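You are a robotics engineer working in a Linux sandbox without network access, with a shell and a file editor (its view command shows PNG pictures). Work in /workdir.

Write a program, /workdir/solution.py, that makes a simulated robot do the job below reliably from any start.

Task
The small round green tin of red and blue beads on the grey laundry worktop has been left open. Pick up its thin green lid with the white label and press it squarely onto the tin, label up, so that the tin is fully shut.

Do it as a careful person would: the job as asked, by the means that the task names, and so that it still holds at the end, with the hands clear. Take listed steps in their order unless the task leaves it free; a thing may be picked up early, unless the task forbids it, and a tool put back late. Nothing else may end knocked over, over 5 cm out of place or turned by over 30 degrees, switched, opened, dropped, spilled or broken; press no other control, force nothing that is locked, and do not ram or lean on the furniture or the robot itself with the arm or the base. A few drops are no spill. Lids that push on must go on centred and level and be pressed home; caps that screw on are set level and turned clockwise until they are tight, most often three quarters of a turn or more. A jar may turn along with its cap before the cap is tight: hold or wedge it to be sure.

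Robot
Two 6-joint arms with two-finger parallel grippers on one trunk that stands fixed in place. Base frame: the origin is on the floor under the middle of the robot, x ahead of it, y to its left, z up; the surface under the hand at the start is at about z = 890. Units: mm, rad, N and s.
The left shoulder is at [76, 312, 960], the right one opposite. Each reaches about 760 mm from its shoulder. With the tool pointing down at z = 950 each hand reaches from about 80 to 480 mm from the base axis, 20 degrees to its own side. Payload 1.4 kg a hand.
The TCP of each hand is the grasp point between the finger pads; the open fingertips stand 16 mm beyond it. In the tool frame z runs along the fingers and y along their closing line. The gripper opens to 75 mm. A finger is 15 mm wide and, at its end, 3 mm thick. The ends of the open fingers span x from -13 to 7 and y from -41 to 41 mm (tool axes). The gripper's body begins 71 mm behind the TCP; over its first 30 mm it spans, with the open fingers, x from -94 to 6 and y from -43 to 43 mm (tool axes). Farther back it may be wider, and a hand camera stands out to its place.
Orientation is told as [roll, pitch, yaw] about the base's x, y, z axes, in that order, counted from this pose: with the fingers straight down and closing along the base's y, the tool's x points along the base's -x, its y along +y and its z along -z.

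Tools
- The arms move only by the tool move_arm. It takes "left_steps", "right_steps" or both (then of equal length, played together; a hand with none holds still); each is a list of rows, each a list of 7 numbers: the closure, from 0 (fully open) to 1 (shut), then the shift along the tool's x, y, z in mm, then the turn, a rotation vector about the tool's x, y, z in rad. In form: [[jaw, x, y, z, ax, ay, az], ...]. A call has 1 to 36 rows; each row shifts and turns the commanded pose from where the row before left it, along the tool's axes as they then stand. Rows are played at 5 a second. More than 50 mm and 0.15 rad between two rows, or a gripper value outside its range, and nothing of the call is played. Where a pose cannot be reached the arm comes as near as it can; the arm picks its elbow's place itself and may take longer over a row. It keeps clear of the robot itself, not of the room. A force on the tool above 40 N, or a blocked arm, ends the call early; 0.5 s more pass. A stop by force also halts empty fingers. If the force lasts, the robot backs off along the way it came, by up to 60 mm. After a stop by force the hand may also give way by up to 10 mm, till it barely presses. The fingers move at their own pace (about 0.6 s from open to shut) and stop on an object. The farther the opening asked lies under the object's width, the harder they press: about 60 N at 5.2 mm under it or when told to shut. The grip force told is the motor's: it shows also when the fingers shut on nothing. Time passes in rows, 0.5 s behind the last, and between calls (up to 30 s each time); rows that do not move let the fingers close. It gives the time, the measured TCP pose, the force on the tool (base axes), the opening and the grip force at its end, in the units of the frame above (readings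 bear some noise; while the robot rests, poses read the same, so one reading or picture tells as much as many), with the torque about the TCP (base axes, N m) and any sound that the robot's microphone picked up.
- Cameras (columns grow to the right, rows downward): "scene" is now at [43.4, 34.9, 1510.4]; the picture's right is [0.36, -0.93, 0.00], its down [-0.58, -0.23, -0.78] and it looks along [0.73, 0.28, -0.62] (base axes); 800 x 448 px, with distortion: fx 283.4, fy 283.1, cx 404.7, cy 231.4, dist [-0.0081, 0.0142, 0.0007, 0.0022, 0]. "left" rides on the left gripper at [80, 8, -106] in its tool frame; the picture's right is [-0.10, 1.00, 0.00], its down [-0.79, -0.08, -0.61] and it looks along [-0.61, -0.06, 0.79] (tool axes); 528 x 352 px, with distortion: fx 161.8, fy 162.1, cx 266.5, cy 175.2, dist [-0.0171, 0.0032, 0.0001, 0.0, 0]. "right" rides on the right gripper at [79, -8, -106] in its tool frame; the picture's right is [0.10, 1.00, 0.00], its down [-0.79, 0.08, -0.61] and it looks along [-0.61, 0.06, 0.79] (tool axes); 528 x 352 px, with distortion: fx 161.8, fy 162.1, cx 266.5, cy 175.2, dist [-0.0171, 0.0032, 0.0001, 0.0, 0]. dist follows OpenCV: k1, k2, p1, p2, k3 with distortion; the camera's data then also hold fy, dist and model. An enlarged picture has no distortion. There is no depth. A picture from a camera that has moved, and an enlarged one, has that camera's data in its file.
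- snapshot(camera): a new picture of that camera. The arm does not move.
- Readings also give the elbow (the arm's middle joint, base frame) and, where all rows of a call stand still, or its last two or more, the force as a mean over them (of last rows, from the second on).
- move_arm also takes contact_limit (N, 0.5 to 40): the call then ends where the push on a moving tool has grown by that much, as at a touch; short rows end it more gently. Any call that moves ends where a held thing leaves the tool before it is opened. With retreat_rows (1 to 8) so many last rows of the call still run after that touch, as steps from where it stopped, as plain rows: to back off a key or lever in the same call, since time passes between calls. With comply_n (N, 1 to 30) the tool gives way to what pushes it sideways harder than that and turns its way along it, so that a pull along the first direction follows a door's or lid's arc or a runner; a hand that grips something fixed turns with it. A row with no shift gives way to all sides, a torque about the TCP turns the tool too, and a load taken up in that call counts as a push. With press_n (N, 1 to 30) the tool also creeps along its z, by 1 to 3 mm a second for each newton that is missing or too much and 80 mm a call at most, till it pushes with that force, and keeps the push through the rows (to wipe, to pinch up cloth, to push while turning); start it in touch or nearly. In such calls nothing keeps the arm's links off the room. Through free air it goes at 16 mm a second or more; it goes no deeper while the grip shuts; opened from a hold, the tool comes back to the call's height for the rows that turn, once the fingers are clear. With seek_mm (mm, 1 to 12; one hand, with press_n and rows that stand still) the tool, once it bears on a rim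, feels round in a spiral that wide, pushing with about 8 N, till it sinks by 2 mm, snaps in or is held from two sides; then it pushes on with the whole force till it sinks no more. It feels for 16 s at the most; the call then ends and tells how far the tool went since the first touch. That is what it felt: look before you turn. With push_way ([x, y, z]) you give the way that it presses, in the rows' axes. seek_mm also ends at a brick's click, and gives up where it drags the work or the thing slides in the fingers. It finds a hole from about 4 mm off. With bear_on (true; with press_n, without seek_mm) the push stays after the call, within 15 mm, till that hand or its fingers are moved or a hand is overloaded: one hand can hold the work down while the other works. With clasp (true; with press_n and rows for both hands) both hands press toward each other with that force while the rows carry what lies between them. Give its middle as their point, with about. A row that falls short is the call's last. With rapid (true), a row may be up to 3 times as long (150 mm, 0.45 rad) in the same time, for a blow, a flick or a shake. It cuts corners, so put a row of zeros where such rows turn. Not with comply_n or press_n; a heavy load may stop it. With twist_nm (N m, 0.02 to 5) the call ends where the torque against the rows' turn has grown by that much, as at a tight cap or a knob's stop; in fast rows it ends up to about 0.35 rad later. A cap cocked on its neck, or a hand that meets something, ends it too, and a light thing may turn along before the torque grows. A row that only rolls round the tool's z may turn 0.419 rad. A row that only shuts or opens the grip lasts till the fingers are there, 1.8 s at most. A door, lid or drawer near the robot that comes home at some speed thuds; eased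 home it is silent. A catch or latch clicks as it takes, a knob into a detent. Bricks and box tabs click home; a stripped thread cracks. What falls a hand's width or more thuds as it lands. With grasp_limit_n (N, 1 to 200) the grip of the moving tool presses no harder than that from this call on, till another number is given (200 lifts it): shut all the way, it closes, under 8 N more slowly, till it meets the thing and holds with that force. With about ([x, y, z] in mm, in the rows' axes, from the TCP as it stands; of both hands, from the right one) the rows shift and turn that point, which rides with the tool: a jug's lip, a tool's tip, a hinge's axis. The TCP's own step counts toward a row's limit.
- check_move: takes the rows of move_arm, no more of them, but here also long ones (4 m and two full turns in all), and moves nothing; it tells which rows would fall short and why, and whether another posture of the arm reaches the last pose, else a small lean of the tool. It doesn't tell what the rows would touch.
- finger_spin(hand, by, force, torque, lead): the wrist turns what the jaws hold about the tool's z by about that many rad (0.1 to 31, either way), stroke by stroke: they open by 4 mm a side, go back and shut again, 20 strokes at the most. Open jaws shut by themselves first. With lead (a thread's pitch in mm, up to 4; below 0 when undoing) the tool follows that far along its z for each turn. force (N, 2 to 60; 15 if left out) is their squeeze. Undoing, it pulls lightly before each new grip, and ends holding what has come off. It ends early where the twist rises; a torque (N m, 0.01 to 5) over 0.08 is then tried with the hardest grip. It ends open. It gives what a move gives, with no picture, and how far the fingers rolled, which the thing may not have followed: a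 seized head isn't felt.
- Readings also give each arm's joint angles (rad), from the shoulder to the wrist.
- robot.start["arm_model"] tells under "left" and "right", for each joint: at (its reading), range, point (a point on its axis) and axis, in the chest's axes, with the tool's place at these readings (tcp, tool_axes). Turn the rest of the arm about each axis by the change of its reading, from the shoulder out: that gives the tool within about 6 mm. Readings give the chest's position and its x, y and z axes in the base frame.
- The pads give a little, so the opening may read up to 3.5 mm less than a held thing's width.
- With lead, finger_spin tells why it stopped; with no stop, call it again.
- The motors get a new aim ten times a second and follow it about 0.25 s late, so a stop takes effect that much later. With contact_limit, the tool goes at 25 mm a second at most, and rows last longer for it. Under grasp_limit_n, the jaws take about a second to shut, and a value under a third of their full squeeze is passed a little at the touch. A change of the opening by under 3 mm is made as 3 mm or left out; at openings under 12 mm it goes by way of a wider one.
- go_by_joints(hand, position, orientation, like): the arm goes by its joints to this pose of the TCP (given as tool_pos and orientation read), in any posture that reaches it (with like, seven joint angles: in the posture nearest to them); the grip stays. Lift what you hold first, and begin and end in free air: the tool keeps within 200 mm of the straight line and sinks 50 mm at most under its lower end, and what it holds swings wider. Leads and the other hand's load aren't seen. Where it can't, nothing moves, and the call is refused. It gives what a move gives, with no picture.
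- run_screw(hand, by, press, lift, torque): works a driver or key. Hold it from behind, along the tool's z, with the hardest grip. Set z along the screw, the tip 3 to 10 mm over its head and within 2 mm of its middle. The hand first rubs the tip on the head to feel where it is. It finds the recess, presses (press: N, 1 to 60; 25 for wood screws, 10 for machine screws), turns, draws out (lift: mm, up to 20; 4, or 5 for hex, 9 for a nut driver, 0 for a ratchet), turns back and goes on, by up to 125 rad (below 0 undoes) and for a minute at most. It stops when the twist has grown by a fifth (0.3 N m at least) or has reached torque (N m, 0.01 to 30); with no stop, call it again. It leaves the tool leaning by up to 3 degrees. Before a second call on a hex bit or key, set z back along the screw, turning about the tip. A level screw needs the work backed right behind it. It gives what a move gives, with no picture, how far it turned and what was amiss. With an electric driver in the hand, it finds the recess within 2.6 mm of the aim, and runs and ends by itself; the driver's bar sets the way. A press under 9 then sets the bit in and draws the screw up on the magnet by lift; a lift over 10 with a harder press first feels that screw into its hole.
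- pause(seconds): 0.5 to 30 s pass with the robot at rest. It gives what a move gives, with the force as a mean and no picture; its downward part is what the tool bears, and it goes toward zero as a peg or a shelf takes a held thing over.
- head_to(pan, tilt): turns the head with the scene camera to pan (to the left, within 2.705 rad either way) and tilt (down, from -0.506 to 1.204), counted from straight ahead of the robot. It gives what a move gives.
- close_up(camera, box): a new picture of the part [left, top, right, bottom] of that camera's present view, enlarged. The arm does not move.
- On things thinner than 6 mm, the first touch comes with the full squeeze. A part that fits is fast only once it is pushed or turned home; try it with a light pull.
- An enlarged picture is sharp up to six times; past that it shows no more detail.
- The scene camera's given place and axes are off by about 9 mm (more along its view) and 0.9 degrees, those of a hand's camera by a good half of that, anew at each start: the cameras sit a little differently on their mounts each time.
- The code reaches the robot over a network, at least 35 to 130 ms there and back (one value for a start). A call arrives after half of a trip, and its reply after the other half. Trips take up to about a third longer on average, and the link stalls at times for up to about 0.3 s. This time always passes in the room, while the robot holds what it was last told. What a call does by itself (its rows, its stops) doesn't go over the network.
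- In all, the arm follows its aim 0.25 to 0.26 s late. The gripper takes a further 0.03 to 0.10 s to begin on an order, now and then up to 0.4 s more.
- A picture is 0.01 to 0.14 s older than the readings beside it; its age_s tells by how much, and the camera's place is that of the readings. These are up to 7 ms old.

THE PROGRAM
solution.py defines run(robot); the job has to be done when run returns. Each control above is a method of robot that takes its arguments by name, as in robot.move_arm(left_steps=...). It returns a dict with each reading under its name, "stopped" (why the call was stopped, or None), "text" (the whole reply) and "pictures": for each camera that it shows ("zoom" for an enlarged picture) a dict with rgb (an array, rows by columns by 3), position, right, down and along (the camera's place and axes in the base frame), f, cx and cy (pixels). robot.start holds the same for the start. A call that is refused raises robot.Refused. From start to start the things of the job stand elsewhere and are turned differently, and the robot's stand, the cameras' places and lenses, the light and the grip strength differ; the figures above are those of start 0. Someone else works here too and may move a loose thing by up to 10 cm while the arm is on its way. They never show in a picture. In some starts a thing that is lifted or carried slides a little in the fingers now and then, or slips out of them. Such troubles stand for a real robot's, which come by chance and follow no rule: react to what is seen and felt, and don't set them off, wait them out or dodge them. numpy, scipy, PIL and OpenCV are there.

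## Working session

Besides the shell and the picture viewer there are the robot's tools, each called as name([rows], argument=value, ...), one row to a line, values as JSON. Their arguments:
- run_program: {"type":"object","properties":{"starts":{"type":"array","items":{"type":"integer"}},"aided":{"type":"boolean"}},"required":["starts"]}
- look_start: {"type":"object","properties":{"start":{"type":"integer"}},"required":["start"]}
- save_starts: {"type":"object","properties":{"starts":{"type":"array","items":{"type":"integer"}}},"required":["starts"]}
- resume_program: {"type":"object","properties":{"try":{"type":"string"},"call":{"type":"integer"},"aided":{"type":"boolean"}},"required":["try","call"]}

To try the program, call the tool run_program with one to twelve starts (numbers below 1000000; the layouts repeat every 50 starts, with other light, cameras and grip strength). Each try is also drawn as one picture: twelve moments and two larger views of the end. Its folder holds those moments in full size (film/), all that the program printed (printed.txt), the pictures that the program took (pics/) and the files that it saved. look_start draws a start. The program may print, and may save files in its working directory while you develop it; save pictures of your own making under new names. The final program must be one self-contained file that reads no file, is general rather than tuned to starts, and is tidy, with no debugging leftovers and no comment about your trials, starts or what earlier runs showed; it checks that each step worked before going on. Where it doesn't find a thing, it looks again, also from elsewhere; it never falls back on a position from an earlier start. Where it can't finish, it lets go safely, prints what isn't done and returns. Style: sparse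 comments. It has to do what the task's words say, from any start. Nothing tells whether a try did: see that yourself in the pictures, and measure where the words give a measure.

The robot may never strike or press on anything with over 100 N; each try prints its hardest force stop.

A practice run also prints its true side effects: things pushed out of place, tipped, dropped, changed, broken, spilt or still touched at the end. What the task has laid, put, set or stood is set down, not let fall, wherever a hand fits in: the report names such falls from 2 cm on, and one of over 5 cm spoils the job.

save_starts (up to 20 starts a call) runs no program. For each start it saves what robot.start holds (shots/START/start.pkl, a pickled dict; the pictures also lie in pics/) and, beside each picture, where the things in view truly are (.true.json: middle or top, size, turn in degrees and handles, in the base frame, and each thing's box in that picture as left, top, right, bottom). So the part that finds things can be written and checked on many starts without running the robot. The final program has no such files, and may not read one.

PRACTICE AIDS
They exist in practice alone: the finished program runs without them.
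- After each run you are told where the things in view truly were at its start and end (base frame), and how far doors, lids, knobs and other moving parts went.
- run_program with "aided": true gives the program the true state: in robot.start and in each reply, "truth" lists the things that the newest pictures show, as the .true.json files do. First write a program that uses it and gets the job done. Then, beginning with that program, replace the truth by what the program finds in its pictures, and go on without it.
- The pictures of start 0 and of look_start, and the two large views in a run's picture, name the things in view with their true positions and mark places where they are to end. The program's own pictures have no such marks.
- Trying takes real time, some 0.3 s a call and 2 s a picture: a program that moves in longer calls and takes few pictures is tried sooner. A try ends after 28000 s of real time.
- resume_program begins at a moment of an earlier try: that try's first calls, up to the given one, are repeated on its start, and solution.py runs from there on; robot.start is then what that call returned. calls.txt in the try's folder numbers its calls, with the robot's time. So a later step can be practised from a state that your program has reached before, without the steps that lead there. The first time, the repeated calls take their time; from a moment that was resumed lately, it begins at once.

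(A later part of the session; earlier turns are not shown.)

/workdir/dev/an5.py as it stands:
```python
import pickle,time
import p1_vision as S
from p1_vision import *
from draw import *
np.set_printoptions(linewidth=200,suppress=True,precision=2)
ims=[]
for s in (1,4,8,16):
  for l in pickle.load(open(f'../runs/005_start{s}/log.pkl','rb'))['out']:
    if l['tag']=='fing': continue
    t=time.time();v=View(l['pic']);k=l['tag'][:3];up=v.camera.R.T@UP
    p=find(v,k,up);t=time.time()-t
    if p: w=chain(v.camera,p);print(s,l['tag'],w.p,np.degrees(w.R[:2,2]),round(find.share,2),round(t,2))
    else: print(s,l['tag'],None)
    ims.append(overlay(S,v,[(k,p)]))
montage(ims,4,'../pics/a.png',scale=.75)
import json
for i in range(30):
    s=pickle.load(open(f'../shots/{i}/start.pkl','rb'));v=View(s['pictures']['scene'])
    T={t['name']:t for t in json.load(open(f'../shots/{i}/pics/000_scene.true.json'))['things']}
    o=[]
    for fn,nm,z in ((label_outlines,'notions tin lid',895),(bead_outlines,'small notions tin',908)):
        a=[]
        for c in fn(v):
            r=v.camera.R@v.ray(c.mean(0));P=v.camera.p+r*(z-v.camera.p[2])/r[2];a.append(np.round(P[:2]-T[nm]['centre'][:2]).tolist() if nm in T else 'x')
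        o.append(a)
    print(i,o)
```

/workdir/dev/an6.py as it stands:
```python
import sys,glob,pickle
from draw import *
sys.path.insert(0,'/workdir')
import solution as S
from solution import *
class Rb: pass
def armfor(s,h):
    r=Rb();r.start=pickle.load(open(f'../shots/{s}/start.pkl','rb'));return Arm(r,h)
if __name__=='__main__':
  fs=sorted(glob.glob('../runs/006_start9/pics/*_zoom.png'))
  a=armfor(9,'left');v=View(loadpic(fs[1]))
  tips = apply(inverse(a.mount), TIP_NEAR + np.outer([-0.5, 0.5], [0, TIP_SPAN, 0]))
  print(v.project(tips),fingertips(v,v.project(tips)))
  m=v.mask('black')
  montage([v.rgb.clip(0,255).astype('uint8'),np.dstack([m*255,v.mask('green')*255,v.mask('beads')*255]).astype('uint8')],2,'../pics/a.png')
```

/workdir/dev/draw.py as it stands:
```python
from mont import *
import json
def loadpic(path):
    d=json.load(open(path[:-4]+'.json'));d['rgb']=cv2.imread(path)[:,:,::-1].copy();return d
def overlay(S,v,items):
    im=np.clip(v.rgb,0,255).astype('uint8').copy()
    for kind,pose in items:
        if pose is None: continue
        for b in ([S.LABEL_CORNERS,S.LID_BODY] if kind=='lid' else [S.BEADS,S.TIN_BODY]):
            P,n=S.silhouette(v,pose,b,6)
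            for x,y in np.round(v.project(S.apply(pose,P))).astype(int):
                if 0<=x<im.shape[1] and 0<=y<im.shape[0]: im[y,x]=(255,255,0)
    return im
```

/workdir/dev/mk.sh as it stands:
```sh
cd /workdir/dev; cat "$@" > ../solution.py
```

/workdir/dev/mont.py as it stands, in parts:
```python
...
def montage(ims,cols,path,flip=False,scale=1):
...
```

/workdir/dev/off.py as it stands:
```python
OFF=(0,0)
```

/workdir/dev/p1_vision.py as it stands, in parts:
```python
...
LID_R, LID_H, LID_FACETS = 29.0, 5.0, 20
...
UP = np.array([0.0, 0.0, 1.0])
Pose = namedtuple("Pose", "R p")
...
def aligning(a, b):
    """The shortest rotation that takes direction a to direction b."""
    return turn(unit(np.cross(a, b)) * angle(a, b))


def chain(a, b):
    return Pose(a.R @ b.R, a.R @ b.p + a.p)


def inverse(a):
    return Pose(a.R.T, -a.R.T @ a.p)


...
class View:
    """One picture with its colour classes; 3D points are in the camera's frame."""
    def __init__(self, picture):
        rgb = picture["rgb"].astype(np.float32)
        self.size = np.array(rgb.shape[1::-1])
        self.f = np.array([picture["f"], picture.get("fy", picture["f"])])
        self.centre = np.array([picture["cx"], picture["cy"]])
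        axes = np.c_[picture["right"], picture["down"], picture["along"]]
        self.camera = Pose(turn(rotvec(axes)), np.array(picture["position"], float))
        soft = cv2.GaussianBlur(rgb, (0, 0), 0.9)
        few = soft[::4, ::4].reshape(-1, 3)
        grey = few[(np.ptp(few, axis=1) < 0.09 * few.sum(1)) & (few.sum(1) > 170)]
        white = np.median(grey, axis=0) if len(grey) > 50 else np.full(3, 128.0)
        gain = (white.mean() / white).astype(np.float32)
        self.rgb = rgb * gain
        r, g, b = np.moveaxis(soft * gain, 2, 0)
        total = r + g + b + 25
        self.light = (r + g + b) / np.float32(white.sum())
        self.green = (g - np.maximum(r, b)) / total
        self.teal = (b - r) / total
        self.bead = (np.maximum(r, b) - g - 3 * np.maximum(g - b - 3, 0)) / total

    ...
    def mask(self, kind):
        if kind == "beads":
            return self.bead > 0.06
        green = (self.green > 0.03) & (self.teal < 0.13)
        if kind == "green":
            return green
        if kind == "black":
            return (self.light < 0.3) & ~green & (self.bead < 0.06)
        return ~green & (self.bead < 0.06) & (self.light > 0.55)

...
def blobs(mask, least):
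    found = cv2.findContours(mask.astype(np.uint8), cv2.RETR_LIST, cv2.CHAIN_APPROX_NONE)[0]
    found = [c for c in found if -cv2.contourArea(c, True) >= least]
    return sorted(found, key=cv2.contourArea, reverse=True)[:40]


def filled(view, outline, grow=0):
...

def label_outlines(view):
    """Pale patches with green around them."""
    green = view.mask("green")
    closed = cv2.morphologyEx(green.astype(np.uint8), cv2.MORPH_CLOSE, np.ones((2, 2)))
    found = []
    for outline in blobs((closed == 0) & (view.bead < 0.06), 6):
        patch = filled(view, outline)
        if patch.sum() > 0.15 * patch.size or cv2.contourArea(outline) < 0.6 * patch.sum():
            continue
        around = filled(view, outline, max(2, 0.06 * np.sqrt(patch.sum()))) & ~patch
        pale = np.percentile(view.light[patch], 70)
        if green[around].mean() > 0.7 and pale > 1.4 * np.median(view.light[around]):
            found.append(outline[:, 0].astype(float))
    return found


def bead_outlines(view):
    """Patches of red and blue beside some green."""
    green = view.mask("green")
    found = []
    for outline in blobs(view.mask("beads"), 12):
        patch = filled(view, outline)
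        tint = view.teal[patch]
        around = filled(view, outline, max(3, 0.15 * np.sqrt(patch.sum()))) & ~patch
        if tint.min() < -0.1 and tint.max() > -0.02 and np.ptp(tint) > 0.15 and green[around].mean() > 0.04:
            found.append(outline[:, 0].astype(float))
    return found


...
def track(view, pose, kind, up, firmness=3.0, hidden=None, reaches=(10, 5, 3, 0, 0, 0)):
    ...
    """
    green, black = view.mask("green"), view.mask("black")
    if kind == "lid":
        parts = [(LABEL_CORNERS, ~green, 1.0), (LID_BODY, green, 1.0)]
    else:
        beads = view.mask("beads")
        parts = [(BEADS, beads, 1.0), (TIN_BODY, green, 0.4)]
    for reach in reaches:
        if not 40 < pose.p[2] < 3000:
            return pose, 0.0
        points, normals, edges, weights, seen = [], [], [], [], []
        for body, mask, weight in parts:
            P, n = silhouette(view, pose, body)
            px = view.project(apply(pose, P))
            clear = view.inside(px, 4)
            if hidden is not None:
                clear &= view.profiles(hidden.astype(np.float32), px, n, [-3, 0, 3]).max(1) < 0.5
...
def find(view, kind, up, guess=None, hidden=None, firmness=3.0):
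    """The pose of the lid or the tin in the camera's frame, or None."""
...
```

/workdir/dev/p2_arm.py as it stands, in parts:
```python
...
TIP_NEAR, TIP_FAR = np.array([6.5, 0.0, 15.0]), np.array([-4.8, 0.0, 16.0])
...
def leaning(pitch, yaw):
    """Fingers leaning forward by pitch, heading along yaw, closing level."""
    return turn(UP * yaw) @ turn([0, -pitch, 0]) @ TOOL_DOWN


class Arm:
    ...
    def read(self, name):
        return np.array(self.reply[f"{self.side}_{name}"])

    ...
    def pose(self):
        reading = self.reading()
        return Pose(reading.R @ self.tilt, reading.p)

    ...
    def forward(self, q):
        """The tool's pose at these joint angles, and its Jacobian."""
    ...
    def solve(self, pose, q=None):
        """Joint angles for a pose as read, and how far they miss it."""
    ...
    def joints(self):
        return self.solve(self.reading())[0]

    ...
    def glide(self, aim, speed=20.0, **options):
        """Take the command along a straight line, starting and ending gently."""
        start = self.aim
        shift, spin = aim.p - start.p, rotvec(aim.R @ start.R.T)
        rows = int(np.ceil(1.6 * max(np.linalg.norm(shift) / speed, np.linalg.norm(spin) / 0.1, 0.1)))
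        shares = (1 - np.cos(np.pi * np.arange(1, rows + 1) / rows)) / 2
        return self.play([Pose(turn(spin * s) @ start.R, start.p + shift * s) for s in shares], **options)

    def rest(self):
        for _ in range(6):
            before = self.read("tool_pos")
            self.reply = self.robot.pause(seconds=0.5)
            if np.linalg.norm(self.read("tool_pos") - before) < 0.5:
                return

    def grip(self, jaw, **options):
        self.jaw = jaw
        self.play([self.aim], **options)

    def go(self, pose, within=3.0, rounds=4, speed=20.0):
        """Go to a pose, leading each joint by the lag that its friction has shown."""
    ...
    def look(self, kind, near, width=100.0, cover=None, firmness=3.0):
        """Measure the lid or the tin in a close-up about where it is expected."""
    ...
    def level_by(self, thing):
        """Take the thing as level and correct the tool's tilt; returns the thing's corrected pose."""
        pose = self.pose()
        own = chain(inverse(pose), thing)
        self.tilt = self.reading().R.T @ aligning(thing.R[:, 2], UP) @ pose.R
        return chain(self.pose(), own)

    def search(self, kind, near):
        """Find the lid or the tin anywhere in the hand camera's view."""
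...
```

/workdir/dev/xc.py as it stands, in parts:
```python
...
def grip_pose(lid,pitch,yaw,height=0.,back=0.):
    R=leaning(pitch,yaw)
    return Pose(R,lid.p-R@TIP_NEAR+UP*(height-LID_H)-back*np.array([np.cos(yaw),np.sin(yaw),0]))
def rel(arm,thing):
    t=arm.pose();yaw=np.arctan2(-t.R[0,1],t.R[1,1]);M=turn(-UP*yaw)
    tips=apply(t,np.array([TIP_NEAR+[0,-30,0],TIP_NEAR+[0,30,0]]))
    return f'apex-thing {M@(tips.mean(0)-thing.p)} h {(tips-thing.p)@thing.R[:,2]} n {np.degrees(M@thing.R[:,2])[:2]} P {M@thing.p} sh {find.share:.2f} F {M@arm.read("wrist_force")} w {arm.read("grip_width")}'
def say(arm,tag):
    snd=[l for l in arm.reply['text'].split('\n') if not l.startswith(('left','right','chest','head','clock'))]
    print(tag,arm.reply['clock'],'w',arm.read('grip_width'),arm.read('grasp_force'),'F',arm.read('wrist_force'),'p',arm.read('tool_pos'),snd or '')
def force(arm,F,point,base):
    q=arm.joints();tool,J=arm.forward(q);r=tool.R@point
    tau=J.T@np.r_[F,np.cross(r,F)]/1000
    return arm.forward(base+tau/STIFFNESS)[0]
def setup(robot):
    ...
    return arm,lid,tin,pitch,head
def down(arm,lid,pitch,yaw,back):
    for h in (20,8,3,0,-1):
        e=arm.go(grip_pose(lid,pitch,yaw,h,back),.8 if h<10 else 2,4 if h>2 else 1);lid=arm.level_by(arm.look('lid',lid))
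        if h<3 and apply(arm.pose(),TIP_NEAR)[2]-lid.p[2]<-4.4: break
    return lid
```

```bash
cd /workdir/runs/; cat $(ls -d 0*|tail -1)/printed.txt | head -30
```

```text
(np.float64(527.6712992005534), 'left') 27.0
mount [-1.  -2.1  0.6] 0.33
20 -3 apex-thing [ 3.1 -1.9 -5.2] h [-5.2 -5.3] n [ 0. -0.] P [372.1 290.2 903.1] sh 0.80 F [ 3.7 -0.3  1.3] w 74.9
   grip apex-thing [ 1.7 -0.3 -6.7] h [-6.7 -6.8] n [-0.2 -0. ] P [371.3 290.3 903.1] sh 0.83 F [ 5.5 -0.4  1. ] w 58.4
   lift apex-thing [ 1.7 -0.3 -6.7] h [-6.7 -6.7] n [0.2 0. ] P [369.5 290.4 911.7] sh 0.82 F [-0.8  0.2 -2.2] w 58.4
20 0 apex-thing [-0.7  0.7 -4. ] h [-4.1 -4. ] n [-0. -0.] P [371.3 290.5 902.3] sh 0.84 F [-5.8 -0.6 -0.6] w 74.5
   grip apex-thing [-8.8 -0.4 -5. ] h [-5.2 -4.8] n [0.3 0.2] P [379.6 291.2 904.7] sh 0.80 F [-2.2  0.  -3.2] w 51.8
Traceback (most recent call last):
  File "solution.py", line 578, in run
    arm.go(Pose(here.R,here.p+[0,0,10]),3,1);print('   lift',rel(arm,arm.look('lid',chain(arm.pose(),held))));arm.go(here,1,2)
    ~~~~~~^^^^^^^^^^^^^^^^^^^^^^^^^^^^^^^^^^
  File "solution.py", line 458, in go
    raise Trouble(f"the {self.side} arm was stopped: {stopped}")
<run_path>.Trouble: the left arm was stopped: stopped in row 1 (left hand): the held thing left the tool; the commanded pose is now the measured one
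```

```bash
cd /workdir/dev; python3 - <<'E'
s=open('xc.py').read()
a=s.index('def down')
s=s[:a]+'''def preload(arm,point):
    q=arm.joints();return q+np.where(arm.solve(force(arm,np.array([0,0,-5]),point,q))[0]>q,arm.lag_up,arm.lag_down)*.8
def down(arm,lid,pitch,yaw,back):
    for h in (20,8,2,.3):
        e=arm.go(grip_pose(lid,pitch,yaw,h,back),.8 if h<10 else 2,4 if h>1 else 2);lid=arm.level_by(arm.look('lid',lid))
    arm.glide(force(arm,np.array([0,0,-1.5]),TIP_NEAR,preload(arm,TIP_NEAR)))
    return arm.look('lid',lid)
'''
open('xc.py','w').write(s)
E
cat > x2.py <<'E'
def run(robot):
    arm,lid,tin,pitch,head=setup(robot)
    for pitch in np.radians([18,30,43]):
      for back in (-8,-5,-2,1):
        yaw=head(lid);lid=down(arm,lid,pitch,yaw,back);print(round(np.degrees(pitch)),back,rel(arm,lid))
        arm.grip(.14);arm.grip(1.,grasp_limit_n=30);l=arm.look('lid',lid)
        try:
          if arm.read('grip_width')>50:
            lid=l;print('   grip',rel(arm,lid));held=chain(inverse(arm.pose()),lid);here=arm.pose()
            arm.go(Pose(here.R,here.p+[0,0,10]),3,1);print('   lift',rel(arm,arm.look('lid',chain(arm.pose(),held))));arm.go(here,1,2)
          else: print('   LOST')
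        except Trouble as e: print('   LEFT')
        arm.grip(0.);here=arm.pose();arm.go(Pose(here.R,here.p+[0,0,25]),3,1);lid=arm.search('lid',lid)
    print('_'*1500)
E
sh mk.sh p1_vision.py p2_arm.py xc.py x2.py
```

```text
(no output)
```

run_program(starts=[3], aided=true)

```text
start 3: the program crashed; ended at 146 s after 199 calls; force stops 0; side effects: none; picture: runs/009_start3/film.png
truly, at the start (base frame, mm): small notions tin middle [454.0, -51.0, 899.0], turned -153.0 degrees; thimble middle [517.0, -200.0, 900.0], turned 90.0 degrees; sock middle [547.0, 395.0, 895.0], its own corners (two of the hem, then the upper outer ends) [[699.0, 513.0, 899.0], [497.0, 470.0, 892.0], [432.0, 232.0, 893.0], [511.0, 218.0, 894.0]], the middle of its top edge [576.0, 438.0, 892.0], 100% lying open; notions tin lid middle [470.0, 70.0, 892.0], turned 90.0 degrees; washing machine power button middle [304.0, -250.0, 760.0], slid to -0.0 (shut 0.0, open 2.0); washing machine start button middle [304.0, -355.0, 760.0], slid to -0.0 (shut 0.0, open 2.0); washing machine soap drawer middle [387.0, 86.0, 770.0], slid to 0.0 (shut 0.0, open 200.0); laundry capsule middle [795.0, -183.0, 898.0], turned 151.0 degrees; laundry capsule middle [793.0, -122.0, 899.0], turned 131.0 degrees; washing machine program dial middle [296.0, -95.0, 776.0], turned to -0.0 degrees (shut 0.0, open 315.0); laundry capsule middle [800.0, -57.0, 898.0], turned 111.0 degrees; laundry capsule middle [793.0, 0.0, 899.0], turned 90.0 degrees
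truly, at the end (base frame, mm): small notions tin middle [454.0, -51.0, 899.0], turned -153.0 degrees; notions tin lid middle [473.0, 68.0, 892.0], turned 90.0 degrees; thimble middle [517.0, -200.0, 900.0], turned 90.0 degrees; washing machine soap drawer middle [387.0, 86.0, 770.0], slid to 0.0 (shut 0.0, open 200.0); washing machine program dial middle [296.0, -95.0, 776.0], turned to -0.0 degrees (shut 0.0, open 315.0); sock middle [547.0, 395.0, 895.0], its own corners (two of the hem, then the upper outer ends) [[699.0, 513.0, 899.0], [497.0, 470.0, 892.0], [432.0, 232.0, 893.0], [511.0, 218.0, 894.0]], the middle of its top edge [576.0, 438.0, 892.0], 100% lying open; laundry capsule middle [793.0, 0.0, 899.0], turned 90.0 degrees; washing machine power button middle [304.0, -250.0, 760.0], slid to -0.0 (shut 0.0, open 2.0); washing machine start button middle [304.0, -355.0, 760.0], slid to -0.0 (shut 0.0, open 2.0); laundry capsule middle [795.0, -183.0, 898.0], turned 151.0 degrees; laundry capsule middle [800.0, -57.0, 898.0], turned 111.0 degrees; washer water valve middle [795.0, 120.0, 1078.0], turned to 0.0 degrees (shut 0.0, open 90.0); laundry capsule middle [793.0, -122.0, 899.0], turned 131.0 degrees
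truly, parts that move: washing machine power button slides from 0 (shut) to 2 (open) mm: -0 at the start, -0 to -0 on the way, -0 at the end; washing machine start button slides from 0 (shut) to 2 (open) mm: -0 at the start, -0 to -0 on the way, -0 at the end; washing machine soap drawer slides from 0 (shut) to 200 (open) mm: 0 at the start, 0 to 0 on the way, 0 at the end; washing machine program dial turns from 0 (shut) to 315 (open) degrees: -0 at the start, -0 to -0 on the way, -0 at the end; washer water valve turns from 0 (shut) to 90 (open) degrees: 0 at the start, 0 to 0 on the way, 0 at the end
0.77 F [ 0.4 -0.   2. ] w 58.4
   lift apex-thing [ 5.  -0.4 -6.9] h [-6.8 -6.9] n [ 0.3 -0.2] P [370.7 288.6 910.4] sh 0.84 F [-0.1  0.3 -1.5] w 58.4
18 -5 apex-thing [ 2.4 -0.5 -4.9] h [-4.8 -4.9] n [ 0.1 -0. ] P [370.9 290.7 902.2] sh 0.82 F [5.4 0.2 2.6] w 74.9
   grip apex-thing [ 0.7 -0.3 -5.2] h [-5.2 -5.3] n [ 0.  -0.1] P [370.5 290.7 902.1] sh 0.79 F [4.1 0.2 0.5] w 58.4
   lift apex-thing [ 0.8 -0.3 -5.4] h [-5.3 -5.5] n [ 0.2 -0.2] P [371.  290.9 912.8] sh 0.84 F [-3.1 -0.2 -1.7] w 58.4
18 -2 apex-thing [-0.5  0.2 -6.7] h [-6.8 -6.5] n [0.1 0. ] P [371.1 289.3 902.1] sh 0.81 F [1.  0.3 1.9] w 74.5
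   grip apex-thing [-1.1 -0.2 -6.9] h [-6.9 -6.9] n [ 0.  -0.1] P [370.7 290.2 901.8] sh 0.81 F [-1.9  0.3  0.7] w 58.4
   lift apex-thing [-1.3 -0.2 -6.8] h [-6.8 -6.7] n [ 0.1 -0. ] P [370.6 290.5 912.1] sh 0.82 F [ 1.7 -0.3 -0.8] w 58.4
18 1 apex-thing [-2.7 -0.1 -7. ] h [-7.  -6.9] n [ 0.1 -0. ] P [372.9 289.4 901.8] sh 0.80 F [2.4 0.6 3.8] w 74.5
   grip apex-thing [-2.7 -0.3 -7.1] h [-7.1 -7.1] n [ 0.3 -0.1] P [372.5 289.7 901.7] sh 0.82 F [-2.8 -0.2  0.5] w 58.4
   lift apex-thing [-2.9 -0.3 -6.9] h [-6.9 -6.9] n [ 0.3 -0.1] P [374.1 289.3 908.1] sh 0.81 F [0.5 0.5 0. ] w 58.4
30 -8 apex-thing [ 7.   0.  -6.1] h [-6.1 -6.1] n [ 0.1 -0.1] P [372.5 290.4 903.3] sh 0.85 F [-2.5  0.5  1.7] w 74.5
   grip apex-thing [ 6.7 -0.4 -6.1] h [-6.1 -6.1] n [ 0.3 -0.1] P [373.  290.9 903.3] sh 0.81 F [-1.2 -0.1  2.1] w 58.4
   lift apex-thing [ 6.6 -0.4 -6.1] h [-6.  -6.1] n [ 0.5 -0.2] P [372.4 290.7 911.3] sh 0.82 F [ 0.8  0.  -2.4] w 58.4
30 -5 apex-thing [ 4.6  0.9 -5.9] h [-6.  -5.8] n [0.2 0.1] P [374.6 287.8 903.1] sh 0.87 F [-3.  -0.6 -0.3] w 74.9
   grip apex-thing [ 4.3 -0.3 -6. ] h [-6. -6.] n [0.1 0.1] P [373.9 289.1 903.2] sh 0.82 F [-0.1  0.6  2.7] w 58.4
   lift apex-thing [ 4.3 -0.3 -6.1] h [-6.  -6.1] n [ 0.1 -0.1] P [374.  289.3 910.8] sh 0.83 F [-0.1  0.3 -1.4] w 58.4
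Traceback (most recent call last):
  File "solution.py", line 576, in run
    yaw=head(lid);lid=down(arm,lid,pitch,yaw,back);print(round(np.degrees(pitch)),back,rel(arm,lid))
  File "solution.py", line 558, in <lambda>
    head=lambda P:np.arctan2(*(P.p-arm.shoulder)[1::-1])
                               ^^^
AttributeError: 'NoneType' object has no attribute 'p'
```

```bash
cd /workdir/runs/; cat $(ls -d 0*|tail -1)/printed.txt | grep -v ____ | head -50
```

```text
(np.float64(527.6712992005534), 'left') 27.0
mount [-1.  -2.1  0.6] 0.33
18 -8 apex-thing [ 4.9 -0.8 -6.9] h [-7.  -6.8] n [0.1 0. ] P [372.  288.9 901.6] sh 0.79 F [-4.2  0.6  0.2] w 74.9
   grip apex-thing [ 5.2 -0.4 -7. ] h [-7. -7.] n [ 0.1 -0.1] P [371.8 288.7 902. ] sh 0.77 F [ 0.4 -0.   2. ] w 58.4
   lift apex-thing [ 5.  -0.4 -6.9] h [-6.8 -6.9] n [ 0.3 -0.2] P [370.7 288.6 910.4] sh 0.84 F [-0.1  0.3 -1.5] w 58.4
18 -5 apex-thing [ 2.4 -0.5 -4.9] h [-4.8 -4.9] n [ 0.1 -0. ] P [370.9 290.7 902.2] sh 0.82 F [5.4 0.2 2.6] w 74.9
   grip apex-thing [ 0.7 -0.3 -5.2] h [-5.2 -5.3] n [ 0.  -0.1] P [370.5 290.7 902.1] sh 0.79 F [4.1 0.2 0.5] w 58.4
   lift apex-thing [ 0.8 -0.3 -5.4] h [-5.3 -5.5] n [ 0.2 -0.2] P [371.  290.9 912.8] sh 0.84 F [-3.1 -0.2 -1.7] w 58.4
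18 -2 apex-thing [-0.5  0.2 -6.7] h [-6.8 -6.5] n [0.1 0. ] P [371.1 289.3 902.1] sh 0.81 F [1.  0.3 1.9] w 74.5
   grip apex-thing [-1.1 -0.2 -6.9] h [-6.9 -6.9] n [ 0.  -0.1] P [370.7 290.2 901.8] sh 0.81 F [-1.9  0.3  0.7] w 58.4
   lift apex-thing [-1.3 -0.2 -6.8] h [-6.8 -6.7] n [ 0.1 -0. ] P [370.6 290.5 912.1] sh 0.82 F [ 1.7 -0.3 -0.8] w 58.4
18 1 apex-thing [-2.7 -0.1 -7. ] h [-7.  -6.9] n [ 0.1 -0. ] P [372.9 289.4 901.8] sh 0.80 F [2.4 0.6 3.8] w 74.5
   grip apex-thing [-2.7 -0.3 -7.1] h [-7.1 -7.1] n [ 0.3 -0.1] P [372.5 289.7 901.7] sh 0.82 F [-2.8 -0.2  0.5] w 58.4
   lift apex-thing [-2.9 -0.3 -6.9] h [-6.9 -6.9] n [ 0.3 -0.1] P [374.1 289.3 908.1] sh 0.81 F [0.5 0.5 0. ] w 58.4
30 -8 apex-thing [ 7.   0.  -6.1] h [-6.1 -6.1] n [ 0.1 -0.1] P [372.5 290.4 903.3] sh 0.85 F [-2.5  0.5  1.7] w 74.5
   grip apex-thing [ 6.7 -0.4 -6.1] h [-6.1 -6.1] n [ 0.3 -0.1] P [373.  290.9 903.3] sh 0.81 F [-1.2 -0.1  2.1] w 58.4
   lift apex-thing [ 6.6 -0.4 -6.1] h [-6.  -6.1] n [ 0.5 -0.2] P [372.4 290.7 911.3] sh 0.82 F [ 0.8  0.  -2.4] w 58.4
30 -5 apex-thing [ 4.6  0.9 -5.9] h [-6.  -5.8] n [0.2 0.1] P [374.6 287.8 903.1] sh 0.87 F [-3.  -0.6 -0.3] w 74.9
   grip apex-thing [ 4.3 -0.3 -6. ] h [-6. -6.] n [0.1 0.1] P [373.9 289.1 903.2] sh 0.82 F [-0.1  0.6  2.7] w 58.4
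   lift apex-thing [ 4.3 -0.3 -6.1] h [-6.  -6.1] n [ 0.1 -0.1] P [374.  289.3 910.8] sh 0.83 F [-0.1  0.3 -1.4] w 58.4
Traceback (most recent call last):
  File "solution.py", line 576, in run
    yaw=head(lid);lid=down(arm,lid,pitch,yaw,back);print(round(np.degrees(pitch)),back,rel(arm,lid))
  File "solution.py", line 558, in <lambda>
    head=lambda P:np.arctan2(*(P.p-arm.shoulder)[1::-1])
                               ^^^
AttributeError: 'NoneType' object has no attribute 'p'
```

```bash
cd /workdir/dev; ls ../runs/009_start3/pics/*.png | tail -3; cat > an9.py <<'E'
from an6 import *
fs=sorted(glob.glob('../runs/009_start3/pics/*.png'))[-2:]
ims=[]
for f in fs:
    v=View(loadpic(f));print([ (o.mean(0),len(o)) for o in label_outlines(v)])
    ims+=[v.rgb.clip(0,255).astype('uint8'),np.dstack([v.mask('black')*255,v.mask('green')*255,v.mask('beads')*255]).astype('uint8')]
montage(ims,2,'../pics/a.png')
E
python3 an9.py
```

```text
../runs/009_start3/pics/213_zoom.png
../runs/009_start3/pics/216_zoom.png
../runs/009_start3/pics/224_left.png
[(array([264.5, 188.7]), 446), (array([189.3, 110.1]), 93)]
[]
```

View /workdir/pics/a.png

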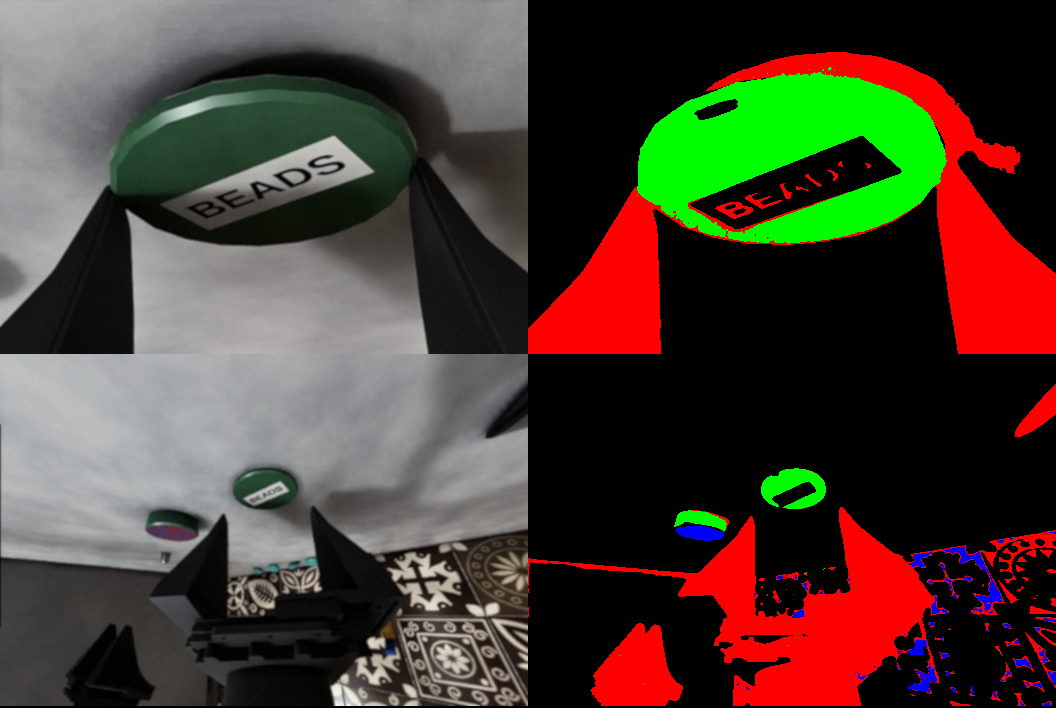

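```bash
cd /workdir/dev; python3 - <<'E'
s=open('p1_vision.py').read()
a=s.index('def label_outlines');b=s.index('def bead_outlines')
s=s[:a]+'''def label_outlines(view):
    """Pale patches with green around them."""
    green = view.mask("green")
    within = np.zeros_like(green)
    for outline in blobs(green, 20):
        within |= filled(view, outline)
    pale = ndimage.binary_erosion(within) & view.mask("pale")
    found = []
    for outline in blobs(ndimage.binary_opening(pale, np.ones((2, 2))), 4):
        patch = filled(view, outline)
        around = filled(view, outline, max(2, 0.06 * np.sqrt(patch.sum()))) & ~patch
        if green[around].mean() > 0.6 and np.percentile(view.light[patch], 70) > 1.2 * np.median(view.light[around]):
            found.append(outline[:, 0].astype(float))
    return found


'''+s[b:]
s=s.replace("self.green = (g - np.maximum(r, b)) / total","self.green = np.minimum(g - 0.6 * r - 0.4 * b, 3 * (g - np.maximum(r, b))) / total")
s=s.replace("green = (self.green > 0.03) & (self.teal < 0.13)","green = (self.green > 0.035) & (self.teal < 0.13)")
s=s.replace("return ~green & (self.bead < 0.06) & (self.light > 0.55)","return ~green & (self.bead < 0.06)")
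s=s.replace("if not 40 < pose.p[2] < 3000:","if not 40 < pose.p[2] or 2 * LID_R * view.f[0] / pose.p[2] < 60:")
open('p1_vision.py','w').write(s)
E
cat > x1.py <<'E'
def run(robot):
    arm,lid,tin,pitch,head=setup(robot)
    yaw=head(lid);lid=down(arm,lid,pitch,yaw,-1);print(rel(arm,lid))
    arm.grip(.14);arm.grip(1.,grasp_limit_n=GRIP);say(arm,'grip');lid=arm.look('lid',lid);print(rel(arm,lid))
    held=chain(inverse(arm.pose()),lid);here=arm.pose()
    arm.go(Pose(here.R,here.p+[0,0,45]),3,2);lid=arm.look('lid',chain(arm.pose(),held));print(rel(arm,lid))
    held=chain(inverse(arm.pose()),lid);yaw=head(tin);u=np.array([np.cos(yaw),np.sin(yaw),0]);v=np.cross(UP,u)
    def over(h,back=0):
        R=leaning(pitch,yaw);R=aligning(R@held.R[:,2],UP)@R
        return Pose(R,tin.p+UP*(LID_H+h)-u*back-R@held.p+OFF[0]*u+OFF[1]*v)
    arm.go(over(35,25),5,2);tin=arm.level_by(arm.search('tin',tin));print(rel(arm,tin))
    M=np.array([u,v,UP])
    def look():
        nonlocal held
        lid=arm.look('lid',chain(arm.pose(),held));held=chain(inverse(arm.pose()),lid);s=find.share
        t=arm.look('tin',tin,cover=lid,firmness=10)
        print('held',held.p,round(s,2),'lid-tin',M@(lid.p-tin.p),t and M@(lid.p-t.p),round(find.share,2),'n',np.degrees(M@lid.R[:,2])[:2],t and np.degrees(M@t.R[:,2])[:2],'F',M@arm.read('wrist_force'))
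        return lid,t
    for h in (25,15,10,6,3,2,2):
        e=arm.go(over(h),.5,4);print(h,round(e,1),end=' ')
        lid,t=look()
        if t: tin=arm.level_by(t) if h>12 else Pose(tin.R,t.p)
    base=preload(arm,held.p)
    for f in (0,1,2,3,6,10,15,20,25,30):
        arm.glide(force(arm,np.array([0,0,-f]),held.p,base));print(f,end=' ')
        if 'ound' in arm.reply['text'] or 'lick' in arm.reply['text']: say(arm,'')
        arm.rest();lid,t=look()
    arm.glide(arm.forward(base)[0]);arm.grip(0.);say(arm,'open')
    here=arm.pose();arm.go(Pose(here.R,here.p+[0,0,25]-u*10),3,2);print(rel(arm,arm.look('lid',lid)))
    print('_'*1500)
E
echo "OFF=(0,0);GRIP=45" > off.py
sh mk.sh p1_vision.py p2_arm.py off.py xc.py x1.py; python3 an5.py | awk 'NR<=16 || /\[\]/ || /\], \[[-0-9]/' | cut -c1-100 | tail -22;  python3 an9.py
```

```text
1 lid_hi [470.22  66.9  901.4 ] [0.17 0.24] 0.95 0.08
1 lid_lo [470.45  68.33 900.47] [0.17 0.24] 0.91 0.09
1 tin_hi [ 483.92 -100.39  908.27] [0.33 0.44] 0.69 0.04
1 tin_lo None
4 lid_hi [460.41  82.78 891.1 ] [ 3.55 -2.13] 0.92 0.05
4 lid_lo [462.73  81.42 890.15] [ 3.67 -2.17] 0.89 0.06
4 tin_hi None
4 tin_lo [628.01  15.92 902.26] [ 3.59 -1.95] 0.68 0.04
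8 lid_hi [506.64  68.97 902.85] [0.04 2.29] 0.93 0.04
8 lid_lo [506.84  71.18 900.75] [0.3  2.34] 0.91 0.05
8 tin_hi [602.05  39.52 923.73] [-1.13  3.18] 0.7 0.04
8 tin_lo [595.95  45.39 910.91] [0.52 2.42] 0.7 0.04
16 lid_hi [520.79  82.74 903.45] [ 0.33 -1.51] 0.96 0.05
16 lid_lo [521.24  82.24 902.3 ] [ 0.37 -1.54] 0.97 0.04
16 tin_hi [611.58 -84.27 910.61] [-0.38 -1.11] 0.83 0.04
16 tin_lo [ 636.72 -139.66  909.43] [-0.11 -1.15] 0.78 0.03
[(array([266. , 185.9]), 430), (array([188. , 109.2]), 70)]
[(array([266. , 139.9]), 90)]
```

run_program(starts=[3], aided=true)

```text
start 3: the program crashed; ended at 31 s after 36 calls; force stops 0; side effects: tin beads/cap is still touched; picture: runs/010_start3/film.png
truly, at the start (base frame, mm): small notions tin middle [454.0, -51.0, 899.0], turned -153.0 degrees; thimble middle [517.0, -200.0, 900.0], turned 90.0 degrees; sock middle [547.0, 395.0, 895.0], its own corners (two of the hem, then the upper outer ends) [[699.0, 513.0, 899.0], [497.0, 470.0, 892.0], [432.0, 232.0, 893.0], [511.0, 218.0, 894.0]], the middle of its top edge [576.0, 438.0, 892.0], 100% lying open; notions tin lid middle [470.0, 70.0, 892.0], turned 90.0 degrees; washing machine power button middle [304.0, -250.0, 760.0], slid to -0.0 (shut 0.0, open 2.0); washing machine start button middle [304.0, -355.0, 760.0], slid to -0.0 (shut 0.0, open 2.0); washing machine soap drawer middle [387.0, 86.0, 770.0], slid to 0.0 (shut 0.0, open 200.0); laundry capsule middle [795.0, -183.0, 898.0], turned 151.0 degrees; laundry capsule middle [793.0, -122.0, 899.0], turned 131.0 degrees; washing machine program dial middle [296.0, -95.0, 776.0], turned to -0.0 degrees (shut 0.0, open 315.0); laundry capsule middle [800.0, -57.0, 898.0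], turned 111.0 degrees; laundry capsule middle [793.0, 0.0, 899.0], turned 90.0 degrees
truly, at the end (base frame, mm): small notions tin middle [454.0, -51.0, 899.0], turned -153.0 degrees; notions tin lid middle [442.0, -27.0, 939.0], turned 90.0 degrees; thimble middle [517.0, -200.0, 900.0], turned 90.0 degrees; washing machine soap drawer middle [387.0, 86.0, 770.0], slid to 0.0 (shut 0.0, open 200.0); washing machine program dial middle [296.0, -95.0, 776.0], turned to -0.0 degrees (shut 0.0, open 315.0); washing machine power button middle [304.0, -250.0, 760.0], slid to -0.0 (shut 0.0, open 2.0); washing machine start button middle [304.0, -355.0, 760.0], slid to -0.0 (shut 0.0, open 2.0); laundry capsule middle [795.0, -183.0, 898.0], turned 151.0 degrees; laundry capsule middle [793.0, 0.0, 899.0], turned 90.0 degrees; laundry capsule middle [800.0, -57.0, 898.0], turned 111.0 degrees; washer water valve middle [795.0, 120.0, 1078.0], turned to 0.0 degrees (shut 0.0, open 90.0); sock middle [547.0, 395.0, 895.0], its own corners (two of the hem, then the upper outer ends) [[699.0, 513.0, 899.0], [497.0, 470.0, 892.0], [432.0, 232.0, 893.0], [511.0, 218.0, 894.0]], the middle of its top edge [576.0, 438.0, 892.0], 100% lying open
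truly, parts that move: washing machine power button slides from 0 (shut) to 2 (open) mm: -0 at the start, -0 to -0 on the way, -0 at the end; washing machine start button slides from 0 (shut) to 2 (open) mm: -0 at the start, -0 to -0 on the way, -0 at the end; washing machine soap drawer slides from 0 (shut) to 200 (open) mm: 0 at the start, 0 to 0 on the way, 0 at the end; washing machine program dial turns from 0 (shut) to 315 (open) degrees: -0 at the start, -0 to -0 on the way, -0 at the end; washer water valve turns from 0 (shut) to 90 (open) degrees: 0 at the start, 0 to 0 on the way, 0 at the end
(np.float64(527.6712992005534), 'left') 27.0
mount [-1.  -2.1  0.6] 0.33
apex-thing [-2.2 -0.5 -6.4] h [-6.4 -6.5] n [0.1 0. ] P [369.8 292.1 902.7] sh 0.87 F [-2.3  0.2  2.1] w 74.9
grip 24.4 w 57.0 50.0 F [ 1.2 -1.5  2.5] p [463.7  68.1 912.7] 
apex-thing [-7.5 -0.5 -6.8] h [-6.9 -6.7] n [0.3 0.2] P [375.1 292.2 903.2] sh 0.86 F [ 1.8 -0.7  2.5] w 57.0
apex-thing [-7.7 -0.5 -6.6] h [-6.8 -6.5] n [-0.1  0.2] P [376.1 291.5 949.1] sh 0.91 F [-1.1 -0.5 -1.6] w 57.0
Traceback (most recent call last):
  File "solution.py", line 583, in run
    arm.go(over(35,25),5,2);tin=arm.level_by(arm.search('tin',tin));print(rel(arm,tin))
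                                ~~~~~~~~~~~~^^^^^^^^^^^^^^^^^^^^^^^
  File "solution.py", line 519, in level_by
    own = chain(inverse(pose), thing)
  File "solution.py", line 45, in chain
    return Pose(a.R @ b.R, a.R @ b.p + a.p)
                      ^^^
AttributeError: 'NoneType' object has no attribute 'R'
```

```bash
cd /workdir/runs/; cat $(ls -d 0*|tail -1)/printed.txt | grep -v ____ | head -50
```

```text
(np.float64(527.6712992005534), 'left') 27.0
mount [-1.  -2.1  0.6] 0.33
apex-thing [-2.2 -0.5 -6.4] h [-6.4 -6.5] n [0.1 0. ] P [369.8 292.1 902.7] sh 0.87 F [-2.3  0.2  2.1] w 74.9
grip 24.4 w 57.0 50.0 F [ 1.2 -1.5  2.5] p [463.7  68.1 912.7] 
apex-thing [-7.5 -0.5 -6.8] h [-6.9 -6.7] n [0.3 0.2] P [375.1 292.2 903.2] sh 0.86 F [ 1.8 -0.7  2.5] w 57.0
apex-thing [-7.7 -0.5 -6.6] h [-6.8 -6.5] n [-0.1  0.2] P [376.1 291.5 949.1] sh 0.91 F [-1.1 -0.5 -1.6] w 57.0
Traceback (most recent call last):
  File "solution.py", line 583, in run
    arm.go(over(35,25),5,2);tin=arm.level_by(arm.search('tin',tin));print(rel(arm,tin))
                                ~~~~~~~~~~~~^^^^^^^^^^^^^^^^^^^^^^^
  File "solution.py", line 519, in level_by
    own = chain(inverse(pose), thing)
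  File "solution.py", line 45, in chain
    return Pose(a.R @ b.R, a.R @ b.p + a.p)
                      ^^^
AttributeError: 'NoneType' object has no attribute 'R'
```

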